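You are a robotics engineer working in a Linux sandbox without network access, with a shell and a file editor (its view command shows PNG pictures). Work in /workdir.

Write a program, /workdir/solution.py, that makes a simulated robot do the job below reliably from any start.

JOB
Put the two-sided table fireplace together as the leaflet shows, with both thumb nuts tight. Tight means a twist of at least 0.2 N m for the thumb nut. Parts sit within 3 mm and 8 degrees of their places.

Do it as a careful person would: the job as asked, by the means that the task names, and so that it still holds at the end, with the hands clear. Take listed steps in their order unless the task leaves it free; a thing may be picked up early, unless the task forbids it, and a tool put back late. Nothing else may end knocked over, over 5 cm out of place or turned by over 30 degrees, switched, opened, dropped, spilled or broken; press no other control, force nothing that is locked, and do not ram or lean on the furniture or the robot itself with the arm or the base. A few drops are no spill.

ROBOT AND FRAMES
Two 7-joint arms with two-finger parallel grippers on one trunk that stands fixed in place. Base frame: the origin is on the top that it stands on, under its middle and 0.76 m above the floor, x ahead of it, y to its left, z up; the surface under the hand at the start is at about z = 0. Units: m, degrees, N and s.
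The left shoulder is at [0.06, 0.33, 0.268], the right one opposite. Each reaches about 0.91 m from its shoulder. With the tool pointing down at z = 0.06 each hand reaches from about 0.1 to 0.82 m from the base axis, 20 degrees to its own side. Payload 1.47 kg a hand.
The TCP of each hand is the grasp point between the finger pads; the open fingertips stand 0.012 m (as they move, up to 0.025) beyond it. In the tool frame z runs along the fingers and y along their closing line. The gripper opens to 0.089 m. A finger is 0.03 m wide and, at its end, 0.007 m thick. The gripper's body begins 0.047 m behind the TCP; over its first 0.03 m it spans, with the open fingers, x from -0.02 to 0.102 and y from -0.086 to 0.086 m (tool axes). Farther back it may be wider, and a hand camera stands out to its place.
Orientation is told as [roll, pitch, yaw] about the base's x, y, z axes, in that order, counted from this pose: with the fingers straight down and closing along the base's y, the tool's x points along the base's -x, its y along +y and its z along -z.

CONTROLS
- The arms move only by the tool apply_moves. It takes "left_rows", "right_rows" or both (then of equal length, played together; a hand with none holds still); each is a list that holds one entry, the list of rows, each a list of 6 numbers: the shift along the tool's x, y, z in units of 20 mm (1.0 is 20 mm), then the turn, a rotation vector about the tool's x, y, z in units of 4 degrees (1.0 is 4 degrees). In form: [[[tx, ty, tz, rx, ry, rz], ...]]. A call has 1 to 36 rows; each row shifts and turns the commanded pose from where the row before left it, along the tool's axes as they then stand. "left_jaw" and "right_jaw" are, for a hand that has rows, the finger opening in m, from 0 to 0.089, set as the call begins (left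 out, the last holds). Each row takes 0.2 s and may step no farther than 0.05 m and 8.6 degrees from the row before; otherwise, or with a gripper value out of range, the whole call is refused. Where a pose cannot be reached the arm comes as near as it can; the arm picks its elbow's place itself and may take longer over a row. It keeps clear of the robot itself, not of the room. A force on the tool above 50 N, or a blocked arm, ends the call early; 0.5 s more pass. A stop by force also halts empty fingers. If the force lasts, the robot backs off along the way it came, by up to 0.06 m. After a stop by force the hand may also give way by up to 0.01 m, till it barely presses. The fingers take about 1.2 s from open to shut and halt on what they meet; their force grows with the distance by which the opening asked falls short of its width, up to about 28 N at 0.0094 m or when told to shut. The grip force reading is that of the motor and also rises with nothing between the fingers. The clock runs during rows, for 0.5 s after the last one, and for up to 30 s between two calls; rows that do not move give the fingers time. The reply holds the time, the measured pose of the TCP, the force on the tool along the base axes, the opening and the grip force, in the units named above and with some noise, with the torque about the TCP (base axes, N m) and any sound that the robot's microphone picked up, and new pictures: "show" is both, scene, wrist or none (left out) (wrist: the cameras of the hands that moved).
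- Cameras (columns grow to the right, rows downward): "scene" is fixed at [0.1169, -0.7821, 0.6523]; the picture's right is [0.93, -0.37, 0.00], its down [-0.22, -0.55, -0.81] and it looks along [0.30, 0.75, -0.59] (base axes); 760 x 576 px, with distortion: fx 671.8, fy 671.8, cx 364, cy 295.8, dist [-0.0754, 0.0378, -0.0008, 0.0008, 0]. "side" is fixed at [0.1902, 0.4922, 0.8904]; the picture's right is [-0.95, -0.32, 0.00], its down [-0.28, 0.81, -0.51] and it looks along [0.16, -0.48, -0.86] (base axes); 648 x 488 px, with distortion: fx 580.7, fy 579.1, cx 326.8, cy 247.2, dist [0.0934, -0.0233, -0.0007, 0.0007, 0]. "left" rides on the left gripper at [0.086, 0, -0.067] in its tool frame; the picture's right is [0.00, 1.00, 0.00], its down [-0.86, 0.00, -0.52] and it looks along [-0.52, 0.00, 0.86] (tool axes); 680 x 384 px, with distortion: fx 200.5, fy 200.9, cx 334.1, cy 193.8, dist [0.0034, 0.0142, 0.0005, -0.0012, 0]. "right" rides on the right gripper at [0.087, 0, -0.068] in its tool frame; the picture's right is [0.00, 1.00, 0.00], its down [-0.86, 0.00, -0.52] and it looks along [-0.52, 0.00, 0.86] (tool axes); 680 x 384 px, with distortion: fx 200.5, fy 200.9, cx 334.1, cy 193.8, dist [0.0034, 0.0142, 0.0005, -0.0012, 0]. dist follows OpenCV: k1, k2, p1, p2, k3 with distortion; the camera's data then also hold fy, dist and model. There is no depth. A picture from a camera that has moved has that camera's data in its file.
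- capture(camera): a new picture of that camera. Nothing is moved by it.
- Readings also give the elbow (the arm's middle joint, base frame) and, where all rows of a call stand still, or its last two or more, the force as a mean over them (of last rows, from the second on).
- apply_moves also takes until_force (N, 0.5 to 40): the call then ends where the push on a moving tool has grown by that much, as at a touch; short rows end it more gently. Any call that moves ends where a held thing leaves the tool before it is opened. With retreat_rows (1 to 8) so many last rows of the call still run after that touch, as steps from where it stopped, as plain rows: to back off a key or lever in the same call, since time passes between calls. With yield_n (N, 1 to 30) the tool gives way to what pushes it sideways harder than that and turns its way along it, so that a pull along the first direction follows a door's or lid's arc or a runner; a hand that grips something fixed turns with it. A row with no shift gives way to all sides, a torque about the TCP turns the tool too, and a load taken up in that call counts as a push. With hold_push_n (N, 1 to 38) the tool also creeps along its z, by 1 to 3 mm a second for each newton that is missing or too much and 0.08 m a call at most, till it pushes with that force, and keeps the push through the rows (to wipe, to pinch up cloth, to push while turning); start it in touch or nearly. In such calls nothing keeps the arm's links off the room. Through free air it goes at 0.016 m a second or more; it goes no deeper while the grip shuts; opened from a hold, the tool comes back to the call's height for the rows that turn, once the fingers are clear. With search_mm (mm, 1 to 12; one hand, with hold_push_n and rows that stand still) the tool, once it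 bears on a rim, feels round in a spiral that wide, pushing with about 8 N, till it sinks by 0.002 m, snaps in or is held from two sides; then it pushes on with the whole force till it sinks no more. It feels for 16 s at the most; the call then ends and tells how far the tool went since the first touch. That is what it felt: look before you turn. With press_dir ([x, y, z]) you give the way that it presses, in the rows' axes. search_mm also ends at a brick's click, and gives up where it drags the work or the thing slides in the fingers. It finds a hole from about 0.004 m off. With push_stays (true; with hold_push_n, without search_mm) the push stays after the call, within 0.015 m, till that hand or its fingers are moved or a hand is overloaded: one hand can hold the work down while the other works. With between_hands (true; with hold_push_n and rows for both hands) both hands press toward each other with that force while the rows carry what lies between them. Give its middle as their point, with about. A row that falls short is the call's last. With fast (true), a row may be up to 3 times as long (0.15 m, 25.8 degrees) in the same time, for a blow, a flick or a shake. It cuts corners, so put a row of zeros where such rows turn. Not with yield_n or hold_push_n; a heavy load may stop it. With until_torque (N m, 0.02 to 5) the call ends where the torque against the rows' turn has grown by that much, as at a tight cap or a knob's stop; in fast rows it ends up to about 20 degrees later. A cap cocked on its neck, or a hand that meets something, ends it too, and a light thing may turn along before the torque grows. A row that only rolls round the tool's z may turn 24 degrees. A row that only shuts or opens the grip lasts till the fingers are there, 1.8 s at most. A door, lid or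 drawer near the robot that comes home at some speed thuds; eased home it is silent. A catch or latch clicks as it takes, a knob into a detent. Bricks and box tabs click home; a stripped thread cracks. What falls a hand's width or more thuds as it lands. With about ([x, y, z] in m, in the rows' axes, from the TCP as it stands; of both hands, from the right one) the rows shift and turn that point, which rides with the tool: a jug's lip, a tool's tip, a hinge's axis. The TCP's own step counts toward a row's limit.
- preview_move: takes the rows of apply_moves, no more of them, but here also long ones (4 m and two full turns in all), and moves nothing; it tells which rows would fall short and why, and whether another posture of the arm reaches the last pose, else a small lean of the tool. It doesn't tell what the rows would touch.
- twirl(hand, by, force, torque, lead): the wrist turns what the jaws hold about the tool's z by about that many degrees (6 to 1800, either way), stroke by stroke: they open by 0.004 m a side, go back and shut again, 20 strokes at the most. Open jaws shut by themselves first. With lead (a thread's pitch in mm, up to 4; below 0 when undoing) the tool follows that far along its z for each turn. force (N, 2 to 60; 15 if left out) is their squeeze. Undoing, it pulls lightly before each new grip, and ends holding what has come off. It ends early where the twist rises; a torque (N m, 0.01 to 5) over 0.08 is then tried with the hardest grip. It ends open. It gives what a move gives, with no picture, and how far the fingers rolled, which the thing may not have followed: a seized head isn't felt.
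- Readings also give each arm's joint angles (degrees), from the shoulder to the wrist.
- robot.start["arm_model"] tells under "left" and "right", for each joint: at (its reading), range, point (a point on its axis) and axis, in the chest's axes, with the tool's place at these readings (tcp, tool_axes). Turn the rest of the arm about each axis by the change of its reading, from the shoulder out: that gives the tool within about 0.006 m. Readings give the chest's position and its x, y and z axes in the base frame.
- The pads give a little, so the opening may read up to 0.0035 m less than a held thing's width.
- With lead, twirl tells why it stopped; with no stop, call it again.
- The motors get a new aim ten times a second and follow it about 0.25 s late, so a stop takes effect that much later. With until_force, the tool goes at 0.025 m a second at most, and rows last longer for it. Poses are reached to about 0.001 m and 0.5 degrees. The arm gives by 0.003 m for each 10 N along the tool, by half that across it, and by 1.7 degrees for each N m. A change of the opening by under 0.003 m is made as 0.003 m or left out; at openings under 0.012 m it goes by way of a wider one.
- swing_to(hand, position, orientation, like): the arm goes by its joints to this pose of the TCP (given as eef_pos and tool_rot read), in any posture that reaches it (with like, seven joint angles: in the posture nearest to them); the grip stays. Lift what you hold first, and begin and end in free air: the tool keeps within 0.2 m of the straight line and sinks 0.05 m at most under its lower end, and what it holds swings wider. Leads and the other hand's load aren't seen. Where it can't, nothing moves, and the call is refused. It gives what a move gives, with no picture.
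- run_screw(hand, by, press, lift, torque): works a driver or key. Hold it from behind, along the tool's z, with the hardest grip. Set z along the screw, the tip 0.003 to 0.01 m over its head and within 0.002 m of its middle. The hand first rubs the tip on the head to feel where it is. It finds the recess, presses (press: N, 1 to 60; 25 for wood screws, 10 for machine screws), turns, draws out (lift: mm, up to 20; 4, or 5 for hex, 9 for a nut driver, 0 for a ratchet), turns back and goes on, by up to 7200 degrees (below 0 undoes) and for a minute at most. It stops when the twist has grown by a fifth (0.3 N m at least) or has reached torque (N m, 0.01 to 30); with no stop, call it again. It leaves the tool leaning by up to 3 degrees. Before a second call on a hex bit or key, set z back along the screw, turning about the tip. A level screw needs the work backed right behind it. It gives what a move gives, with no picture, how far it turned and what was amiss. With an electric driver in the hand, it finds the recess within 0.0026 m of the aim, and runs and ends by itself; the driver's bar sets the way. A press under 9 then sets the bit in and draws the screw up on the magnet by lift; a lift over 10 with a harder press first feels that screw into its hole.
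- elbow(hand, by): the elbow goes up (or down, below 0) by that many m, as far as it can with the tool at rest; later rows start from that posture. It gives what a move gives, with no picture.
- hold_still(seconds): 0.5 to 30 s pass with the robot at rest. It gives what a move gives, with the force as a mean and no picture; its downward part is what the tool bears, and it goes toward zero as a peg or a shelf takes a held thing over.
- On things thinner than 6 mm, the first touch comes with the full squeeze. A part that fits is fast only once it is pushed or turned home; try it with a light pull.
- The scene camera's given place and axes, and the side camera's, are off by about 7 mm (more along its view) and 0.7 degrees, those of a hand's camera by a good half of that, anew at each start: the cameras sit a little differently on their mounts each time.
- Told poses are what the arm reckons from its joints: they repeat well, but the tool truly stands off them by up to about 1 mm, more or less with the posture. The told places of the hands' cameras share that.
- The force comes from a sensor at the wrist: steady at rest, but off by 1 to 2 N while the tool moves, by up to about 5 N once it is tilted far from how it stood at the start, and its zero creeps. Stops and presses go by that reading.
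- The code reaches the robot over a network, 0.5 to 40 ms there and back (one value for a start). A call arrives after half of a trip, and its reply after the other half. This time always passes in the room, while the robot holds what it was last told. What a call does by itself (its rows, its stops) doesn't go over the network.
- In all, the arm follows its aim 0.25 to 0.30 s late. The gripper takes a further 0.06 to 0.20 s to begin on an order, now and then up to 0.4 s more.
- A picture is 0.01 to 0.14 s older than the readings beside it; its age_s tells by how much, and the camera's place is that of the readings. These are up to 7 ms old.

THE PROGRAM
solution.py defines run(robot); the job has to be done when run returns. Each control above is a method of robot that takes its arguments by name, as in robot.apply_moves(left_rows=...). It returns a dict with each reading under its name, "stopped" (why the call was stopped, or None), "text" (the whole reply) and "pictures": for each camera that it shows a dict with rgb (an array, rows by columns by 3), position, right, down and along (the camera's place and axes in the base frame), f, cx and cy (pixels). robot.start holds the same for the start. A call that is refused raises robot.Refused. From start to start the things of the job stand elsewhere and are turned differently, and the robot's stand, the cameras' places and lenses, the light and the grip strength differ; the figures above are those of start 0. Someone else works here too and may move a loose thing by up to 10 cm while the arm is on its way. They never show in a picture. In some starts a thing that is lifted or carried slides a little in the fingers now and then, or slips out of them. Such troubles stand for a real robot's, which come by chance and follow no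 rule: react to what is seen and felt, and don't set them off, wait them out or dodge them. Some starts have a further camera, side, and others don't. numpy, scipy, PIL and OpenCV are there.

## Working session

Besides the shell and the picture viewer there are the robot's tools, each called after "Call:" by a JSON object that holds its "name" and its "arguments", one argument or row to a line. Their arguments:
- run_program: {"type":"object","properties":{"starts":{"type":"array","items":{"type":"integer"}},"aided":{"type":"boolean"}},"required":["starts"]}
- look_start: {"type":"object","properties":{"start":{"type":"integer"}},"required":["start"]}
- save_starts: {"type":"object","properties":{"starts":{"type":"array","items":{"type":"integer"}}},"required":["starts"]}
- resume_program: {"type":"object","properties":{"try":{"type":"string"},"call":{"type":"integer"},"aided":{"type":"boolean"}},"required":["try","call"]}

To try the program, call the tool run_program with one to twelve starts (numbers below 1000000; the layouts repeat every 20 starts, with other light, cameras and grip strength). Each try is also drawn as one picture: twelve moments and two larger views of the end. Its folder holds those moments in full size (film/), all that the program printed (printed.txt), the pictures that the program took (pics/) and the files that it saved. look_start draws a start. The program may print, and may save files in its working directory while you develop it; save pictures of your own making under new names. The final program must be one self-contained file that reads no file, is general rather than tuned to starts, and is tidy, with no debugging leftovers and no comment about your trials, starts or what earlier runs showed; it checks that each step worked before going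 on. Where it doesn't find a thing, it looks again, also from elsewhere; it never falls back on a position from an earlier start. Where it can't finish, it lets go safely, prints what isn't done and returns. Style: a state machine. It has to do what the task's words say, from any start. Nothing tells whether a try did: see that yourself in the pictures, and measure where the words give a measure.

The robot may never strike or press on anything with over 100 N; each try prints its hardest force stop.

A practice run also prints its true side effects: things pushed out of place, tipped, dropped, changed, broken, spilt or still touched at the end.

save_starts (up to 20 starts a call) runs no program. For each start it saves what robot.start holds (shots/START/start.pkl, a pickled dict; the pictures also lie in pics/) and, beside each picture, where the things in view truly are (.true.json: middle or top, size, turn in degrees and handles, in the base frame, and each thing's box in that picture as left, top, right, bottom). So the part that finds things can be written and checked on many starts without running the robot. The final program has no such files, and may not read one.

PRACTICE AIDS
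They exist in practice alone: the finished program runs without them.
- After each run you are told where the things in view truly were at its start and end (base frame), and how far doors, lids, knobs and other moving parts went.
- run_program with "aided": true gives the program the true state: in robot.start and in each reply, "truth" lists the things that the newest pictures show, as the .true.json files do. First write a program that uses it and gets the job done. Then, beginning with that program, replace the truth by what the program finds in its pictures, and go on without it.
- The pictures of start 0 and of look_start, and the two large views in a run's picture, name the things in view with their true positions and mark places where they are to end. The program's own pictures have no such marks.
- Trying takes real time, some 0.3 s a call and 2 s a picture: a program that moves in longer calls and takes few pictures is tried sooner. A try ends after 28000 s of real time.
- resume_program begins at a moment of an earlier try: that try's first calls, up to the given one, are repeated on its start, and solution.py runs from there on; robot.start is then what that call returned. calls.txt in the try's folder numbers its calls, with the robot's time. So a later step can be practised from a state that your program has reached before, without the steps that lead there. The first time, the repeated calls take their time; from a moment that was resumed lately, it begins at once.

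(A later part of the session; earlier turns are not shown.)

```bash
cd /workdir && ls runs/049_start62 && grep -n -i "stop" runs/049_start62/calls.txt | head -20; head -5 runs/049_start62/calls.txt; cat src/f_job.py | sed -n 1,420p
```

```text
calls.txt
film
film.png
pics
printed.txt
solution.py
1 1.1 s hold_still
2 1.1 s capture
3 3.5 s hold_still
4 3.5 s capture
5 7.9 s swing_to
# ---------------------------------------------------------------------------------------------
# The job
# ---------------------------------------------------------------------------------------------

# Where a hand looks from: its camera's place ahead of and to its own side of the plinth, its height and yaw.
PLINTH_VIEWS = ((-0.06, -0.05, 0.21, 10), (0.0, -0.1, 0.3, 90), (0.07, 0.07, 0.21, 180))
LOOKOUTS = (((-0.04, 0.15, 0.26, 90), (0.08, 0.26, 0.26, 180)),
            ((-0.1, 0.0, 0.24, 10), (-0.02, 0.06, 0.24, 170)),
            ((0.0, 0.28, 0.3, 90), (0.0, 0.3, 0.3, 0)))
CAMERA_X = 0.086
CORNER_TILT, CORNER_INSET = 5, 0.004
FIRST_TURN, TIGHTENING_TORQUE = 32, 0.35
ON_STUD = 0.008
MOST_DETOURS = 10


class Job:
    """The state machine. Each state is a method that returns the next one."""

    def __init__(self, robot):
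        self.robot = robot
        self.arms = [Arm(robot, "left"), Arm(robot, "right")]
        self.steps = leaflet()
        self.plinth = None
        self.calibrated, self.parked = set(), set()
        self.loose, self.placed, self.racks = [], [], []
        self.doubted, self.vacated, self.dropped, self.traces = [], [], [], []
        self.plan = self.hold = self.tare = self.pending = None
        self.misses = []
        self.setbacks, self.detours = Counter(), 0

    def run(self):
        state = self.find_plinth
        while state:
            state = self.attempt(state)

    def attempt(self, state):
        try:
            return state()
        except Trouble as trouble:
            print(f"{state.__name__}: {trouble}")
            if state in (self.give_up, self.finish):
                return self.finish if state == self.give_up else self.report
            self.detours += 1
            if self.plan:
                self.setbacks.update([self.plan.arm, (self.plan.arm, id(self.plan.grasp))])
            return self.recover if self.detours <= MOST_DETOURS else self.give_up

    # What is known

    @property
    def step(self):
        return self.plan.step

    @property
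    def assembly(self):
        return [self.plinth] + self.placed

    @property
    def scenery(self):
        """The things that may hide others."""
        return self.assembly + self.loose

    @property
    def things(self):
        return self.scenery + self.racks

    @property
    def ceiling(self):
        held = self.plan.part if self.hold is not None else None
        return ceiling_of([thing for thing in self.things if thing is not held])

    def place_of(self, step):
        return self.plinth.pose @ step.place if step.final else step.place

    @property
    def take(self):
        """The tool pose that takes the part at hand."""
        return upright(self.plan.part.pose) @ self.plan.grasp.take

    @property
    def seat(self):
        """Where the part at hand is to end."""
        return self.place_of(self.step) @ turn(z=self.plan.spin)

    @property
    def corner(self):
        """The point of the part at hand that enters first."""
        return -np.sign(self.hold[0, 0]) * CORNER_FIRST.get(self.step.kind, 0) * X

    def poised(self, offset, tilted=False, yaw=0):
        """The tool pose that holds the part with its corner at an offset from its seat."""
        tilt = tilted * CORNER_TILT * np.sign(self.corner[0])
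        return self.seat @ pose(self.corner + offset, (0, tilt, yaw)) @ pose(-self.corner) @ self.hold

    def offset(self, tool):
        return apply(inv(self.seat) @ tool @ inv(self.hold), self.corner) - self.corner

    def sits_badly(self):
        """Whether the part has slid far in the fingers, or so that the hand would not fit in at its seat."""
        around = np.vstack([thing.solid for thing in self.things if thing is not self.plan.part])
        slide = distance(self.hold, self.plan.grasp.hold)
        return slide > 0.012 or clearance(self.poised(0), self.plan.arm.opening, around) < -0.002

    def missing(self):
        return Counter(step.kind for step in self.steps) - Counter(thing.role for thing in self.placed + self.loose)

    def trust(self, thing):
        """Less for a thing that was not borne out before, or that lies far from where such a part has been."""
        gaps = [distance(thing.pose, trace.pose) for trace in self.traces if trace.role == thing.role]
        stray = min(gaps, default=1) / 0.2 if thing.kind in RIGHTING else 0.5 * (min(gaps, default=0) > 0.12)
        return (1 - stray ** 2) * 0.8 ** sum(map(thing.resembles, self.doubted))

    # Planning

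    def options(self, parts, choices, things):
        """The ways to take one of the parts; an arm and a grasp cost more after a setback."""
        count = self.setbacks
        return [plan._replace(cost=plan.cost + 3 * count[plan.arm] + 5 * count[plan.arm, id(plan.grasp)])
                for plan in takings(self.arms, parts, choices, things)]

    def plan_direct(self, parts, step, things):
        if parts[0].kind in RIGHTING:
            return self.plan_righting(parts[0], things)
        return bring(self.options(parts, GRASPS[step.kind], things), step, self.place_of(step), things)

    def free_places(self, kind, things):
        """Where a part may be stood: in front of the plinth, or where one like it was taken from."""
        front = self.plinth.pose[:3, 3] * (1, 1, 0) - 0.14 * X
        yaws = range(90, 90 + SHAPES[kind].period, 90) or ALONG
        places = [pose(front + y * Y, (0, 0, yaw)) for y in (0, 0.08, -0.08) for yaw in yaws]
        places += [thing.pose for thing in self.vacated if thing.role == role_of(kind)]
        return (place for place in places if not any(map(Thing(kind, place).crowds, things)))

    def plan_relay(self, parts, things, step=None):
        """Plan to move one of the parts to a free place; with a step, to one from which it can go on to its seat."""
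        kind = parts[0].kind
        options = self.options(parts, GRASPS[kind] + RELAY_GRASPS[kind], things) if kind in RELAY_GRASPS else []
        for place in self.free_places(kind, self.things) if options else ():
            plan = bring(options, set_down(kind, place), place, things)
            later = [thing for thing in things if thing is not plan.part]
            cost = plan.cost + RELAY_COST + (self.plan_direct([Thing(kind, place)], step, later).cost if step else 0)
            if cost < np.inf:
                return plan._replace(cost=cost)
        return NO_PLAN

    def plan_righting(self, part, things):
        """Plan to set a fallen part down on one edge, past the point from which it drops toward upright."""
        options, best = self.options([part], GRASPS[part.kind], things), NO_PLAN
        others = [thing for thing in things if thing is not part]
        for place in self.free_places(part.kind, others) if options else ():
            edge = place @ turn(x=-RIGHTING[part.kind])
            edge = shift(z=place[2, 3] - Thing(part.kind, edge).solid[:, 2].min()) @ edge
            plan = bring(options, set_down(part.kind, edge), edge, others)
            best = cheapest(best, plan._replace(cost=plan.cost + 20 * abs(place[1, 3] - self.plinth.pose[1, 3])))
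        return best

    def plan_step(self, parts, step, things):
        plan = self.plan_direct(parts, step, things)
        return plan if plan.cost < RELAY_COST + 2 else cheapest(plan, self.plan_relay(parts, things, step))

    def plan_room(self, parts, step, neighbour):
        """Plan to move a part that stands in the way of a step's parts."""
        later = self.plan_step(parts, step, [thing for thing in self.things if thing is not neighbour])
        plan = self.plan_relay([neighbour], self.things)
        return plan._replace(cost=plan.cost + min(later.cost, 100))

    # Getting about and looking

    def park(self, arm):
        """Take a hand up and out to its own side."""
        if arm.name not in self.parked:
            bearing = np.arcsin(np.clip((arm.side * self.plinth.pose[1, 3] + 0.2) / 0.33, 0, 0.8))
            x, y = arm.points[0, :2] + 0.33 * np.array([np.cos(bearing), arm.side * np.sin(bearing)])
            arm.travel(hand_down(x, y, 0.42, 90 * arm.side), self.ceiling + 0.05)
            self.parked.add(arm.name)

    def use(self, arm):
        self.park(next(other for other in self.arms if other is not arm))
        self.parked.discard(arm.name)

    def tour(self, arm, stations):
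        """Pictures from those of the stations that the hand can reach."""
        self.use(arm)
        views = []
        for ahead, aside, z, yaw in stations:
            eye = self.plinth.pose[:2, 3] + (ahead, arm.side * aside)
            tool = hand_down(*eye, max(z, self.ceiling + 0.025), arm.side * yaw) @ shift(x=-CAMERA_X)
            if arm.posture(tool) is not None:
                arm.travel(tool, self.ceiling + 0.025)
                views.append(arm.look())
        return views

    def see_assembly(self, view):
        """Fit the assembly to a picture by its topmost large part; if that is not convincing, see if it has moved."""
        anchor = next((thing for thing in self.placed if thing.kind == "hood"), self.plinth)
        others = [thing for thing in self.scenery if thing is not anchor]
        seen = Thing(anchor.kind, anchor.pose)
        best, change = refind(seen, [view], others, SETTLED, 0.5), seen.pose @ inv(anchor.pose)
        for frame in candidates(view, anchor.kind, anchor.pose[2, 3], 3) if best < 0.65 else ():
            seen.pose = frame @ turn(z=180 * (frame[:3, 0] @ anchor.pose[:3, 0] < 0))
            moved = [Thing(t.kind, seen.pose @ inv(anchor.pose) @ t.pose) for t in self.assembly if t is not anchor]
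            mark = refind(seen, [view], moved + self.loose, SETTLED)
            if mark > max(best + 0.1, 0.55):
                best, change = mark, seen.pose @ inv(anchor.pose)
        if best < 0.25:
            raise Trouble("the assembly is not where it was seen")
        for thing in self.assembly:
            thing.pose = change @ thing.pose

    def see_plinth(self, views):
        """Fit the plinth to some pictures. Little of it shows under the hood, which overrules a fit that strays."""
        refind(self.plinth, views, [thing for thing in self.scenery if thing is not self.plan.part], SETTLED, 0)
        for hood in (thing.pose for thing in self.placed if thing.kind == "hood"):
            under = at_height(hood, 0) @ turn(z=180 * (hood[:3, 0] @ self.plinth.pose[:3, 0] < 0))
            if distance(under @ self.step.place, self.seat) > 0.003:
                self.plinth.pose = under

    def see_held(self, view):
        """Measure how the part sits in the hand. One that is only to be set down may go by feel instead."""
        part = self.plan.part
        mark, frame = fit_held(part.kind, view, self.hold)
        if mark >= SURE:
            part.pose, self.hold, view.held = frame, inv(frame) @ view.tool, [Thing(part.kind, frame)]
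        elif self.step.final:
            raise Trouble(f"the {part.kind} is not seen in the hand")

    def spot(self, view, thing):
        """The pose at which a picture shows a thing about where it is thought to be, or None."""
        seen, others = Thing(thing.kind, thing.pose), [other for other in self.scenery if other is not thing]
        nudge(seen, view, others, 0.004)
        fit(seen, [view], others, LEVEL)
        shown = distance(seen.pose, thing.pose) < 0.007 and support(seen, [view], others)[0] > SURE
        return seen.pose if shown else None

    def shows(self, views, thing):
        return any(self.spot(view, thing) is not None for view in views)

    # States: finding things

    def find_plinth(self):
        """Find the plinth roughly, in the first pictures or else from above the table."""
        for ahead in (None, 0.3, 0.4, 0.5):
            found = []
            for arm in self.arms:
                if ahead:
                    arm.travel(hand_down(ahead, 0.15 * arm.side, 0.36, 0), 0.3)
                view = arm.look()
                found.append(spot_plinth(view, candidates(view, "plinth", 0, 3)))
            mark, seen = max(found, key=lambda guess: guess[0])
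            if mark > 0.55:
                self.plinth = Thing("plinth", upright(seen.pose, 0) @ turn(z=180 * (seen.pose[0, 1] < 0)))
                return self.learn_optics
        raise Trouble("the plinth is not found")

    def learn_optics(self):
        for arm in self.arms:
            if arm.name not in self.calibrated:
                aside = 0.02 * self.detours * np.array([0, -1, 0.5, 0])
                arm.optics = Optics()
                views = self.tour(arm, PLINTH_VIEWS + aside)
                if len(views) < 2 or not calibrate(views, self.plinth):
                    raise Trouble("the plinth is not seen clearly")
                self.calibrated.add(arm.name)
        return self.survey

    def review(self):
        """When setbacks pile up, make sure of the assembly from above before looking for the parts."""
        for view in self.tour(self.plan.arm, PLINTH_VIEWS[:1]) if self.detours > 3 else ():
            self.see_assembly(view)
        return self.survey

    def survey(self):
        """Find the loose parts afresh, from more places as long as some are missing or in doubt."""
        wanted = Counter(step.kind for step in self.steps[len(self.placed):])
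        known, found, every_view = self.loose, [], []
        self.traces += known
        upset = {thing.role for thing in known if thing.kind in RIGHTING} | set(list(wanted)[:bool(self.traces)])
        kinds = list(wanted) + [kind for kind in RIGHTING if role_of(kind) in upset]
        for stations in LOOKOUTS:
            for arm in sorted(self.arms, key=lambda arm: arm.name in self.parked):
                views = self.tour(arm, stations)
                every_view += views
                for kind in kinds if views else ():
                    hints = [thing.pose for thing in known if thing.role == role_of(kind)]
                    for thing in guesses(kind, views, self.assembly, wanted[role_of(kind)] + 3, hints):
                        if kind not in RIGHTING:
                            found.append((thing, views))
                        elif self.trust(thing) > 0:
                            refind(thing, views, self.assembly, RESTING)
                            found.append((thing, every_view))
                for pane in (thing for thing in self.dropped if views and thing.kind == "glass pane"):
                    found += [(thing, views) for thing in leanings(pane, views, self.assembly)]
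            self.loose = pick_out(found, wanted, self.assembly, self.trust)
            if not self.missing() and all(self.trust(thing) == 1 for thing in self.loose):
                break
        panes = [thing for thing in self.loose if thing.kind == "glass pane"]
        self.racks += [Thing("rack", upright(pane.pose, TRAY_FLOOR)) for pane in panes]
        return self.choose

    # States: taking a part

    def choose(self):
        """Plan the leaflet's next step, or else a move that makes it possible."""
        if len(self.placed) == len(self.steps):
            return self.finish
        step, self.plan = self.steps[len(self.placed)], None
        parts = [thing for thing in self.loose if thing.role == step.kind]
        parts = [thing for thing in parts if thing.kind == step.kind] or parts[:1]
        if not parts:
            raise Trouble(f"no {step.kind} is found")
        plan = self.plan_step(parts, step, self.things)
        for thing in self.loose:
            if plan.cost > RELAY_COST + 2 and thing not in parts and any(map(thing.crowds, parts)):
                plan = cheapest(plan, self.plan_room(parts, step, thing))
        if plan.cost == np.inf:
            raise Trouble(f"no way to take the {step.kind} is clear")
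        self.plan = plan
        return self.approach

    def approach(self):
        """Look at the part from above and from close by, with the fingers opened for it."""
        arm, part, _, opening = self.plan[:4]
        self.use(arm)
        arm.travel(at_height(self.take, self.ceiling + 0.025), self.ceiling + 0.025)
        views = [arm.look()]
        self.confirm(views)
        arm.move(at_height(self.take, arm.aim[2, 3]), jaw=opening)
        arm.ease(at_height(self.take, part.solid[:, 2].max() + 0.012 + tip_depth(opening)))
        self.confirm(views + [arm.look()])
        return self.prop_up if lean_of(part.pose) > 5 else self.grasp

    def confirm(self, views):
        """See that the part lies where and how it is thought to; a round one keeps the yaw that was planned."""
        part = self.plan.part
        planned, others = part.pose, [thing for thing in self.scenery if thing is not part]
        mark, needed = refind(part, views, others, RESTING), 0.35 + 0.1 * len(views)
        if len(views) > 1 and part.kind in LOOKALIKES:
            needed = max(needed, refind(Thing(LOOKALIKES[part.kind], planned), views, others, RESTING))
        if mark < needed or support(part, views[-1:], others)[0] < SURE:
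            self.doubted.append(part)
            raise Trouble(f"the {part.kind} does not lie as it was seen")
        if len(views) > 1 and part.pose[2, 3] < 2 * TRAY_FLOOR:
            fit(part, views, others, LEVEL, prior=upright(part.pose, TRAY_FLOOR * (part.pose[2, 3] > TRAY_FLOOR / 2)))
        if not part.shape.period:
            part.pose[:3, :3] = planned[:3, :3]

    def prop_up(self):
        """Put the open fingers over the top of a leaning pane and push it upright."""
        arm, part = self.plan[:2]
        over = pose((part.pose - upright(part.pose))[:3, 2] * part.shape.plane) @ self.take
        arm.move(at_height(over, arm.aim[2, 3]))
        if arm.feel(over, 1.5, 0.001):
            arm.move(shift(z=0.001) @ arm.aim)
        if arm.feel(at_height(self.take, arm.aim[2, 3]), 3, 0.002):
            self.doubted.append(part)
            raise Trouble(f"the {part.kind} does not come upright")
        part.pose = upright(part.pose)
        return self.grasp

    def grasp(self):
        (arm, part, grasp), take = self.plan[:3], self.take
        arm.move(at_height(take, arm.aim[2, 3]))
        if arm.feel(take, 3, 0.003) and arm.tool[2, 3] > take[2, 3] + 0.003 + 0.0001 * lean_of(take @ DOWN):
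            raise Trouble(f"the fingers do not get down to the {part.kind}")
        arm.grip(0)
        if abs(arm.opening - grasp.width) > (0.0013 if part.role in LOGS else 0.003):
            self.doubted.append(part)
            raise Trouble(f"the fingers did not close on the {part.kind}")
        self.hold = grasp.hold @ pose((inv(take) @ arm.tool)[:3, 3] * (1, 0, 1))
        self.vacated.insert(0, Thing(part.kind, upright(part.pose, min(part.pose[2, 3], TRAY_FLOOR))))
        self.misses = []
        return self.carry

    # States: placing it

    def carry(self):
        """Lift the part and bring it to where the camera sees both it and its seat."""
        arm = self.plan.arm
        height = self.ceiling + self.hold[2, 3] + 0.02 * (self.step.kind in RIGHTING)
        if arm.aim[2, 3] < height - 0.02:
            arm.move(shift(z=0.02) @ arm.aim, step=0.005)
        above = at_height(self.seat @ self.hold, height)
        backward = -unit(above[:3, 0] * (1, 1, 0))
        sights = [pose(way * backward) @ above for way in (0.06, 0.04, 0.02) if self.step.final]
        arm.travel(next((sight for sight in sights if arm.posture(sight) is not None), above), height)
        return self.align

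    def align(self):
        """Measure the part in the hand and its seat, from aside and again just above the entry."""
        arm, step = self.plan.arm, self.step
        views = [arm.look()]
        self.see_held(views[0])
        if not step.gate:
            return self.stand
        if step.final:
            self.see_assembly(views[0])
            self.see_plinth(views)
            if self.sits_badly():
                self.put_back()
                raise Trouble(f"the {step.kind} sits badly in the hand")
        arm.move(at_height(self.poised(0), arm.aim[2, 3]), step=0.02)
        arm.ease(self.poised((step.entry + 0.01) * Z))
        views.append(arm.look())
        self.see_held(views[1])
        if step.final:
            self.see_plinth(views)
        self.tare = arm.load
        return self.start_thread if step.kind == "thumb nut" else self.enter

    def stand(self):
        """Lower a part until it touches: at a free place, or at whatever height where it was taken from."""
        arm = self.plan.arm
        arm.move(at_height(self.poised(0), arm.aim[2, 3]), step=0.02)
        self.tare = arm.load
        touched = arm.feel(self.poised(0.009 * Z), 3) or arm.feel(self.poised(-0.009 * Z), 3, 0.001)
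        if self.step.place is not self.vacated[0].pose and (not touched or self.offset(arm.tool)[2] > 0.009):
            raise Trouble(f"the {self.step.kind} does not come to stand")
        return self.release
```

View /workdir/runs/049_start65/film.png

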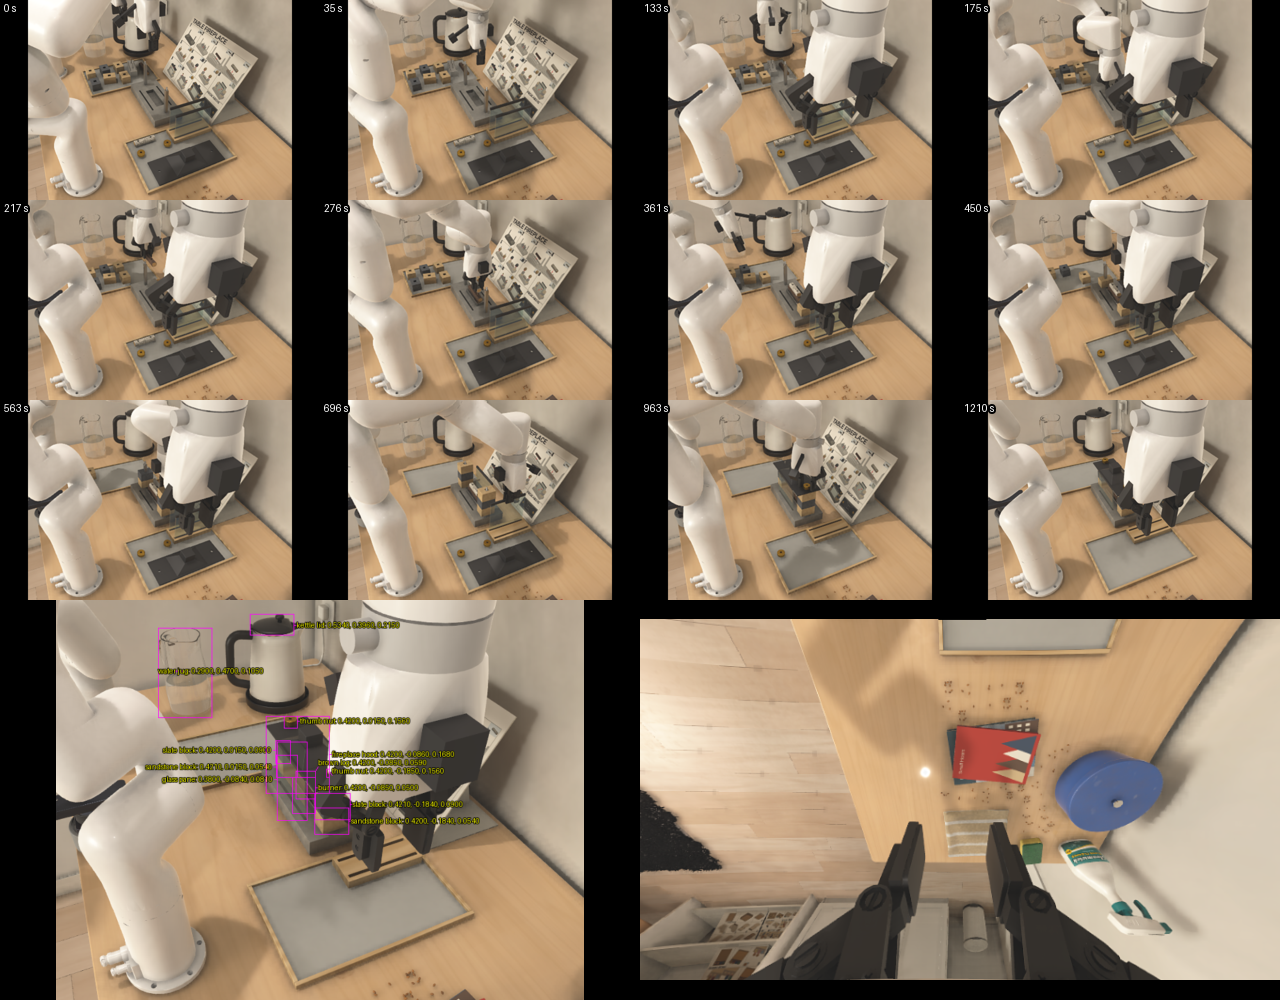

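```bash
cd /workdir && sed -n 420,700p src/f_job.py; cat src/g_run.py
```

```text
    def enter(self):
        """Dab at the likeliest spots until the part slips in."""
        arm, step, back = self.plan.arm, self.step, inv(self.seat)
        inset = -CORNER_INSET * np.sign(self.corner)
        level, margin = step.gate, 0.006
        arm.move(self.poised(inset + (step.entry + 0.01) * Z, True))
        if step.entry > step.gate:
            arm.ease(self.poised((level + margin) * Z))
        for _ in range(12):
            misses = [(apply(back, at), back[:3, :3] @ push) for at, push in self.misses]
            spot = inset + likeliest(misses, not inset.any())
            above = self.poised(spot + (level + margin) * Z, True)
            arm.reckon()
            arm.move(at_height(arm.aim, above[2, 3]), above)
            tare = arm.load
            if not arm.feel(self.poised(spot + (level - 0.005) * Z, True), 1.5, 0.0006):
                return self.level_off if inset.any() else self.lower
            touch = self.offset(arm.tool)
            arm.move(shift(z=-0.001) @ arm.aim, still=2)
            self.misses.append((apply(self.seat, touch), (arm.load - tare)[0]))
            level, margin = max(touch[2], step.gate - 0.002), 0.002
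        raise Trouble(f"the {step.kind} does not go in")

    def level_off(self):
        """With one corner in the slot, slide to the slot's end and let the other corner down."""
        arm = self.plan.arm
        along = np.sign(self.corner)
        for force in (1, 1.5, 2.5, 3.5):
            arm.feel(self.poised(self.offset(arm.aim) + 0.01 * along, True), force, 0.0005)
            corner = self.offset(arm.aim)
            arm.feel(self.poised(corner - 0.0003 * along - 0.002 * Z), 3, 0.001)
            far_corner = apply(inv(self.seat) @ arm.tool @ inv(self.hold), -self.corner)
            if far_corner[2] < self.step.gate - 0.004:
                arm.move(self.poised(self.offset(arm.aim) - 0.005 * self.hold[2, 3] * along))
                return self.lower
            arm.move(self.poised(corner, True))
            arm.give_way(self.tare)
        raise Trouble(f"the {self.step.kind} does not go in at both ends")

    def lower(self):
        """Take the part down until it rests on its seat, giving way where it binds."""
        arm = self.plan.arm
        seat, stops = self.poised(0)[2, 3], [np.inf] * 5
        while len(stops) < 25:
            force = min(1.5 * len(stops) - 4.5, 10)
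            near = arm.aim[2, 3] < seat + 0.006
            if near or not arm.feel(at_height(arm.aim, seat + 0.004), force, 0.003):
                if not arm.feel(at_height(arm.aim, seat - 0.009), force, 0.001):
                    raise Trouble(f"the {self.step.kind} meets no seat")
            short = arm.tool[2, 3] - seat
            if short < 0.0015 or stops[-2] - 0.0005 < short < 0.005:
                return self.release
            if short > stops[-5] - 0.001:
                break
            stops.append(short)
            arm.give_way(self.tare)
        raise Trouble(f"the {self.step.kind} binds on its way down")

    def start_thread(self):
        """Press the nut on, feeling round if need be, and turn it a little, until light pulls find it threaded."""
        arm, gate = self.plan.arm, self.step.gate
        clear = self.poised((gate + 0.006) * Z)[2, 3]
        for width in (0, 0.004, 0.007):
            arm.reckon()
            arm.move(at_height(self.poised(0), arm.aim[2, 3]))
            if not arm.feel(self.poised((gate - 0.005) * Z), 2 if width else 6, 0.0006):
                break
            if width:
                arm.press(arm.aim, 8, search_mm=1000 * width)
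            arm.press(self.poised(self.offset(arm.aim), yaw=-FIRST_TURN), 5)
            if all(arm.feel(at_height(arm.aim, clear), 5, 0.0005) for _ in range(2)):
                return self.release
        raise Trouble("the thumb nut does not take the thread")

    def release(self):
        arm, part, grasp = self.plan[:3]
        held = arm.tool @ inv(self.hold)
        part.pose, self.hold, self.pending = self.seat, None, self.verify
        if self.step.final:
            self.loose.remove(part)
            self.placed.append(part)
            if part.kind == "glass pane":
                return self.steady
            if part.kind == "thumb nut":
                part.pose[:2, 3], self.pending = held[:2, 3], self.check_nut
        arm.grip(grasp.width + RELEASE_GAP)
        return self.tighten if self.pending == self.check_nut else self.verify

    def steady(self):
        """Let a pane go by degrees; as long as it tips in its slot, stand it up again."""
        arm, part, grasp = self.plan[:3]
        tool = at_height(part.pose @ grasp.hold, arm.aim[2, 3])
        for again in range(12):
            if again:
                arm.move(tool)
                arm.grip(0)
                arm.move(shift(z=0.003) @ tool)
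                arm.feel(shift(z=-0.005) @ tool, 3, 0.001)
            for gap in (0.003, 0.02):
                arm.move(arm.aim, jaw=grasp.width + gap, still=10)
            seen = self.spot(arm.look(), part)
            if seen is not None and abs((inv(part.pose) @ seen)[1, 3]) < 0.002:
                break
        return self.verify

    def tighten(self):
        """Run the nut down its stud and tighten it."""
        arm, nut = self.plan.arm, self.plan.part
        if distance(nut.pose, self.seat) > ON_STUD:
            raise Trouble("the thumb nut is not on its stud")
        for _ in range(6):
            grip = at_height(upright(arm.aim @ DOWN), 0) @ DOWN
            grip[:3, 3] = nut.pose[:3, 3] + (self.plan.grasp.hold[2, 3] + 0.003) * Z
            arm.move(at_height(grip, arm.aim[2, 3]))
            arm.ease(grip)
            stopped = arm.call("twirl", hand=arm.name, by=1800, force=20, torque=TIGHTENING_TORQUE,
                               lead=1000 * THREAD_PITCH)
            arm.aim = arm.tool
            if stopped and "torque asked" in stopped:
                self.pending = self.verify
                return self.verify
        raise Trouble("the thumb nut does not get tight")

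    def check_nut(self):
        """Look at a nut that did not get tight: go on if it is on its stud, or else take it again."""
        nut, view = self.plan.part, self.plan.arm.look()
        self.see_assembly(view)
        mark = refind(nut, [view], self.scenery, RESTING)
        nut.pose = at_height(nut.pose, self.seat[2, 3])
        if mark > SURE and distance(nut.pose, self.seat) < ON_STUD:
            return self.tighten
        self.placed.remove(nut)
        self.loose.append(nut)
        self.pending = None
        return self.choose

    def verify(self):
        """Draw the hand back and see that the part is at its place."""
        arm, part = self.plan.arm, self.plan.part
        if arm.aim[2, 3] < self.ceiling + 0.02:
            arm.ease(shift(z=0.03) @ arm.aim if self.step.final else arm.aim @ shift(z=-0.04))
        arm.rise(self.ceiling + 0.025)
        if not self.step.final:
            self.pending, self.detours, part.pose = None, self.detours + 1, upright(part.pose)
            if self.detours > MOST_DETOURS:
                return self.give_up
            return self.review if self.trust(part) < 1 or part.kind in RIGHTING else self.choose
        seen = self.shows([arm.look()], part) or self.shows(self.tour(arm, PLINTH_VIEWS), part)
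        self.pending = None
        if not seen:
            self.placed.remove(part)
            raise Trouble(f"the {part.kind} is not seen at its place")
        self.setbacks, self.detours, self.doubted, self.dropped = Counter(), 0, [], []
        return self.choose

    # States: setbacks and the end

    def recover(self):
        """Get the hand clear, then go on from what is still certain."""
        if len(self.calibrated) < len(self.arms):
            return self.find_plinth
        if not self.plan:
            return self.survey
        arm, part, grasp = self.plan[:3]
        if self.hold is not None and arm.opening < grasp.width - 0.004:
            if np.linalg.norm(self.offset(arm.tool)[:2]) < 0.008:
                return self.release
            part.pose, self.hold = upright(arm.tool @ inv(self.hold), TRAY_FLOOR), None
            self.dropped.append(part)
        if self.hold is None:
            arm.grip(min(arm.opening, grasp.width) + RELEASE_GAP)
        if arm.withdraw(self.ceiling + (0.025 if self.hold is None else self.hold[2, 3])):
            if self.hold is not None and part.kind == "thumb nut" and np.linalg.norm(self.offset(arm.tool)) < 0.015:
                return self.release
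            arm.give_way(np.zeros((2, 3)) if self.tare is None else self.tare)
            raise Trouble("the hand is caught")
        if self.hold is None:
            return self.pending or self.survey
        if self.setbacks[arm, id(grasp)] % 3 == 0:
            self.put_back()
        return self.carry

    def put_back(self):
        self.plan = self.plan._replace(step=set_down(self.plan.part.kind, self.vacated[0].pose), spin=0)
        self.doubted.append(Thing(self.step.kind, self.step.place))
        self.misses = []

    def give_up(self):
        """Stand a part that is still in the hand on whatever lies under it, and get the hands clear."""
        if self.hold is not None:
            self.put_back()
            self.carry()
            self.stand()
            self.release()
        return self.finish

    def finish(self):
        for arm in self.arms if self.plinth else ():
            arm.withdraw(self.ceiling + 0.025)
            self.park(arm)
        return self.report

    def report(self):
        left = [f"place the {step.kind}" for step in self.steps[len(self.placed):]]
        left = ["tighten the thumb nut"] * (self.pending == self.check_nut) + left
        print("Not done: " + ", ".join(left) if left else "The fireplace is put together and both nuts are tight.")


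def run(robot):
    Job(robot).run()
```

```bash
cd /workdir; cat t80.py; cat src/x_rec.py src/x_cfg.py 2>/dev/null | head -150
```

```text
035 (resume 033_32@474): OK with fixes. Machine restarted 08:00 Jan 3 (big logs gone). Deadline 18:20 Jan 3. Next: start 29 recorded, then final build
036 (29): OK but no slip this time (troubles are not repeatable); left arm refused swing 2x for moved white log
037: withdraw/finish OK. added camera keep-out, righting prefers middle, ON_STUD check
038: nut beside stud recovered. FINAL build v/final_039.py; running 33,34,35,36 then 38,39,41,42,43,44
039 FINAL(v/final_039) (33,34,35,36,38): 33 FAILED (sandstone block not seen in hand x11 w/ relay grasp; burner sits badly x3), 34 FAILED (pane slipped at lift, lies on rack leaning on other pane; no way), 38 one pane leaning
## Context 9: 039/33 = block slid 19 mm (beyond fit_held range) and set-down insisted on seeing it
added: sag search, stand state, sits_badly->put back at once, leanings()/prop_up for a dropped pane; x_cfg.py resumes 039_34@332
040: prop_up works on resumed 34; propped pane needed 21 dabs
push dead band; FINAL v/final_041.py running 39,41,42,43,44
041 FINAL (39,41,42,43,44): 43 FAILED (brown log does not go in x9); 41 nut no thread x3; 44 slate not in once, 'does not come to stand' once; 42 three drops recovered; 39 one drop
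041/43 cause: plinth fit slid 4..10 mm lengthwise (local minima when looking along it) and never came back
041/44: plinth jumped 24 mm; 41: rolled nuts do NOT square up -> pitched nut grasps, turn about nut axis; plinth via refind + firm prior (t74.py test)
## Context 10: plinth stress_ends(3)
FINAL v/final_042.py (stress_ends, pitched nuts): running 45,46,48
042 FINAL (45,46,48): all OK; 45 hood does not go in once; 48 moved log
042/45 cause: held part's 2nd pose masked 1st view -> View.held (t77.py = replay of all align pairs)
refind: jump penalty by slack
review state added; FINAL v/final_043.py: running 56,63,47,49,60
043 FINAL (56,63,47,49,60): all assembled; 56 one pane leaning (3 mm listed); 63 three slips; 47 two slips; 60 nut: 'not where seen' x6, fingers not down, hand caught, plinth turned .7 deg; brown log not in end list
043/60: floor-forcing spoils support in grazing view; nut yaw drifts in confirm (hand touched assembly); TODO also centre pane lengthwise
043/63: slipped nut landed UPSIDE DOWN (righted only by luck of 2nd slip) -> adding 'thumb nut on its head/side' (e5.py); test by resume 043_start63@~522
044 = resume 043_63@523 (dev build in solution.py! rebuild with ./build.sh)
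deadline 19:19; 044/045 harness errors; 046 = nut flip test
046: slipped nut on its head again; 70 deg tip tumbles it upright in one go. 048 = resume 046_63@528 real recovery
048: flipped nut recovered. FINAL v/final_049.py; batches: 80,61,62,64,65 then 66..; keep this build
from dl import *
run=sys.argv[1]
calls=[l.split() for l in open(f'runs/{run}/calls.txt')]; caps=[c for c in calls if c[3]=='capture']
ns=sorted([n for n in names_of(run,'left')+names_of(run,'right') if not n.startswith('000')],key=lambda n:int(n.split('_')[0]))
last=0
for c,n in zip(caps,ns):
    t=pic_view(run,n,Optics()).tool@DOWN; i=int(c[0])
    if int(sys.argv[2])<=i<=int(sys.argv[3]): print(c[0],c[1],n,[round(x) for x in show(t)],''.join(k[3][0] for k in calls[last:i-2]))
    last=i
```

```bash
cd /workdir && cat src/d_arm.py
```

```text
# ---------------------------------------------------------------------------------------------
# Moving
# ---------------------------------------------------------------------------------------------

FULL_OPEN = 0.089
UPPER_ARM, FOREARM, WRIST_OFFSET, WRIST_DROP = 0.2977, 0.3512, 0.076, 0.2468


class Trouble(Exception):
    """A step did not work as planned."""


def hand_down(x, y, z, yaw):
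    return pose((x, y, z), (0, 0, yaw)) @ DOWN


class Arm:
    """One arm with its gripper and camera. The aim is the pose that it was last told to take."""

    def __init__(self, robot, name):
        self.robot, self.name = robot, name
        self.side = 1 if name == "left" else -1
        self.reading = robot.start
        self.aim = self.tool
        self.optics = Optics()
        model = robot.start["arm_model"][name]
        chest = np.eye(4)
        chest[:3, :3], chest[:3, 3] = np.transpose(robot.start["chest axes"]), robot.start["chest position"]
        self.rest, self.limits = np.array(model["at"]), np.array(model["range"])
        self.points = apply(chest, model["point"])
        self.axes = unit(np.array(model["axis"]) @ chest[:3, :3].T)
        self.home = np.eye(4)
        self.home[:3, :3], self.home[:3, 3] = np.transpose(model["tool_axes"]), model["tcp"]
        self.home = chest @ self.home

    def read(self, key):
        return np.array(self.reading[f"{self.name}_{key}"])

    @property
    def tool(self):
        turned = Rotation.from_euler("xyz", self.read("tool_rot"), degrees=True)
        return pose(self.read("eef_pos"), turned.as_rotvec(degrees=True)) @ DOWN

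    @property
    def opening(self):
        return float(self.read("grip_width"))

    @property
    def load(self):
        return np.array([self.read("ft_force"), self.read("moment")])

    def forward(self, joints):
        """The tool's pose, and a point on each joint's axis with that axis."""
        frame, points, axes = np.eye(4), [], []
        for point, axis, angle in zip(self.points, self.axes, joints - self.rest):
            points.append(apply(frame, point))
            axes.append(frame[:3, :3] @ axis)
            frame = frame @ pose(point, axis * angle) @ pose(-point)
        return frame @ self.home, np.array(points), np.array(axes)

    def posture(self, tool):
        """The joints that reach a pose with the elbow straight up and room to spare, or None."""
        wrist = tool[:3, 3] - WRIST_DROP * tool[:3, 2] - self.points[0]
        out, up = np.hypot(*wrist[:2]) - WRIST_OFFSET, wrist[2]
        stretch = np.hypot(out, up)
        if out < 0.1 or not 0.13 < stretch < UPPER_ARM + FOREARM - 0.015:
            return None
        slope = np.degrees(np.arctan2(out, up))
        upper = slope - angle_between(UPPER_ARM, stretch, FOREARM)
        fore = slope + angle_between(FOREARM, stretch, UPPER_ARM)
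        bearing = np.degrees(np.arctan2(wrist[1], wrist[0]))
        roll = (self.side * (yaw_of(tool @ DOWN) - bearing)) % 360 - 180
        joints = np.array([-self.side * bearing, upper - 10.2, 0, fore - upper + 23, 0, 167.2 - fore, roll])
        for _ in range(12):
            reached, points, axes = self.forward(joints)
            miss = np.concatenate([tool[:3, 3] - reached[:3, 3], np.radians(rotvec_of(tool @ inv(reached)))])
            if np.abs(miss).max() < 5e-4:
                joints[6] = wrap(joints[6])
                spare = np.minimum(joints - self.limits[:, 0], self.limits[:, 1] - joints)
                return joints if (spare > (5, 5, 5, 2.5, 5, 5, 6)).all() and joints[5] > 8 else None
            change = np.hstack([np.cross(axes, reached[:3, 3] - points), axes]).T * (np.arange(7) != 2)
            joints = joints + np.clip(np.degrees(np.linalg.lstsq(change, miss, rcond=None)[0]), -20, 20)
        return None

    def reaches(self, tool, height):
        """Whether the hand can take a pose, clear of the other arm at rest, and come down to it from a height."""
        tip, wrist, camera = apply(tool, [(0, 0, 0), (0, 0, -WRIST_DROP), (0.1, 0, -0.08)])[:, :2]
        shoulder = self.points[0, :2] * (1, -1)
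        elbow = shoulder + (-0.06, 0.05 * self.side)
        gaps = np.linalg.norm([tip - shoulder, wrist - shoulder, camera - shoulder, wrist - elbow], axis=1)
        if (gaps < (0.2, 0.2, 0.15, 0.215)).any():
            return False
        return self.posture(tool) is not None and self.posture(at_height(tool, height)) is not None

    def call(self, control, **arguments):
        try:
            self.reading = getattr(self.robot, control)(**arguments)
        except self.robot.Refused as refusal:
            raise Trouble(f"the {self.name} arm refused a move: {refusal}") from refusal
        return self.reading.get("stopped")

    def arrived(self, stopped):
        if not stopped and distance(self.tool, self.aim) > 0.004:
            self.call("hold_still", seconds=0.5)
        if stopped or distance(self.tool, self.aim) > 0.004:
            self.aim = self.tool
            raise Trouble(f"the {self.name} hand did not get where it was sent ({stopped})")

    def reckon(self):
        """Count the next move from where the tool is, rather than from where it was sent."""
        self.aim = pose((self.tool - self.aim)[:3, 3]) @ self.aim

    def swing(self, tool):
        """Go through free air by the joints, ending with the elbow up."""
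        joints = self.posture(tool)
        if joints is None:
            raise Trouble(f"a pose is out of the {self.name} arm's reach")
        angles = Rotation.from_matrix((tool @ DOWN)[:3, :3]).as_euler("xyz", degrees=True)
        stopped = self.call("swing_to", hand=self.name, position=tool[:3, 3].tolist(), orientation=angles.tolist(),
                            like=joints.tolist())
        self.aim = tool
        self.arrived(stopped)

    def send(self, goals, step=0.04, jaw=None, still=0, **options):
        """Play straight rows through the goals in one call; returns why it stopped early, or None."""
        rows, start = [], self.aim
        for goal in goals:
            way, spin = goal[:3, 3] - start[:3, 3], rotvec_of(inv(start) @ goal)
            count = int(max(1, np.ceil(np.linalg.norm(way) / step), np.ceil(np.linalg.norm(spin) / 8)))
            for i in range(count):
                axes = (start @ pose(rotvec=spin * i / count))[:3, :3]
                rows.append([*(way @ axes / count / 0.02), *(spin / count / 4)])
            start = goal
        options[f"{self.name}_rows"] = [np.round(rows + [[0] * 6] * still, 6).tolist()]
        if jaw is not None:
            options[f"{self.name}_jaw"] = float(np.clip(jaw, 0, FULL_OPEN))
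        stopped = self.call("apply_moves", **options)
        self.aim = start
        return stopped

    def move(self, *goals, **options):
        self.arrived(self.send(goals, **options))

    def feel(self, goal, force, step=0.004):
        """Move in a straight line until something resists; tells whether it did."""
        turning = np.linalg.norm(rotvec_of(inv(self.aim) @ goal)) > 1
        stopped = self.send([goal], max(step, distance(self.aim, goal) / 35), until_force=force)
        if stopped and "as much as was asked" in stopped:
            self.aim = self.tool if turning else goal
            self.reckon()
            return True
        self.arrived(stopped)
        return False

    def ease(self, goal):
        """Move near other things, slowly enough to stop at an unforeseen touch."""
        if self.feel(goal, 4):
            raise Trouble(f"the {self.name} hand met something on its way")

    def press(self, goal, force, **options):
        """Keep up a downward push while moving."""
        self.send([goal], hold_push_n=force, press_dir=(-self.aim[2, :3]).tolist(), **options)
        self.aim = self.tool

    def give_way(self, tare):
        """Shift and turn with the sideways load that has grown since the tare."""
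        force, moment = (self.load - tare) * (1, 1, 0)
        spin = np.clip(3 * moment, -1, 1) @ self.aim[:3, :3]
        self.move(pose(np.clip(0.00025 * force, -0.001, 0.001)) @ self.aim @ pose(rotvec=spin))

    def grip(self, opening):
        self.move(self.aim, jaw=opening)

    def rise(self, z):
        if self.aim[2, 3] < z - 0.002:
            self.move(at_height(self.aim, z))

    def withdraw(self, z):
        """Feel the way up to a height, slanting to the arm's own side if it falls short; tells whether it is caught."""
        try:
            return self.aim[2, 3] < z - 0.002 and self.feel(at_height(self.aim, z), 12)
        except Trouble:
            if self.reading.get("stopped"):
                raise
            homeward = unit((0.35, 0.2 * self.side, z) - self.aim[:3, 3])
            return self.feel(at_height(pose(0.05 * homeward) @ self.aim, z), 12)

    def travel(self, tool, height):
        """Go up to a safe height, across, and down to a pose."""
        self.rise(height)
        above = at_height(tool, max(height, tool[2, 3]))
        self.swing(above)
        if above[2, 3] > tool[2, 3]:
            self.ease(tool)

    def look(self):
        """A picture taken at rest."""
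        self.call("hold_still", seconds=0.5)
        return View(self.robot.capture(camera=self.name)["pictures"][self.name], self.tool, self.opening, self.optics)
```

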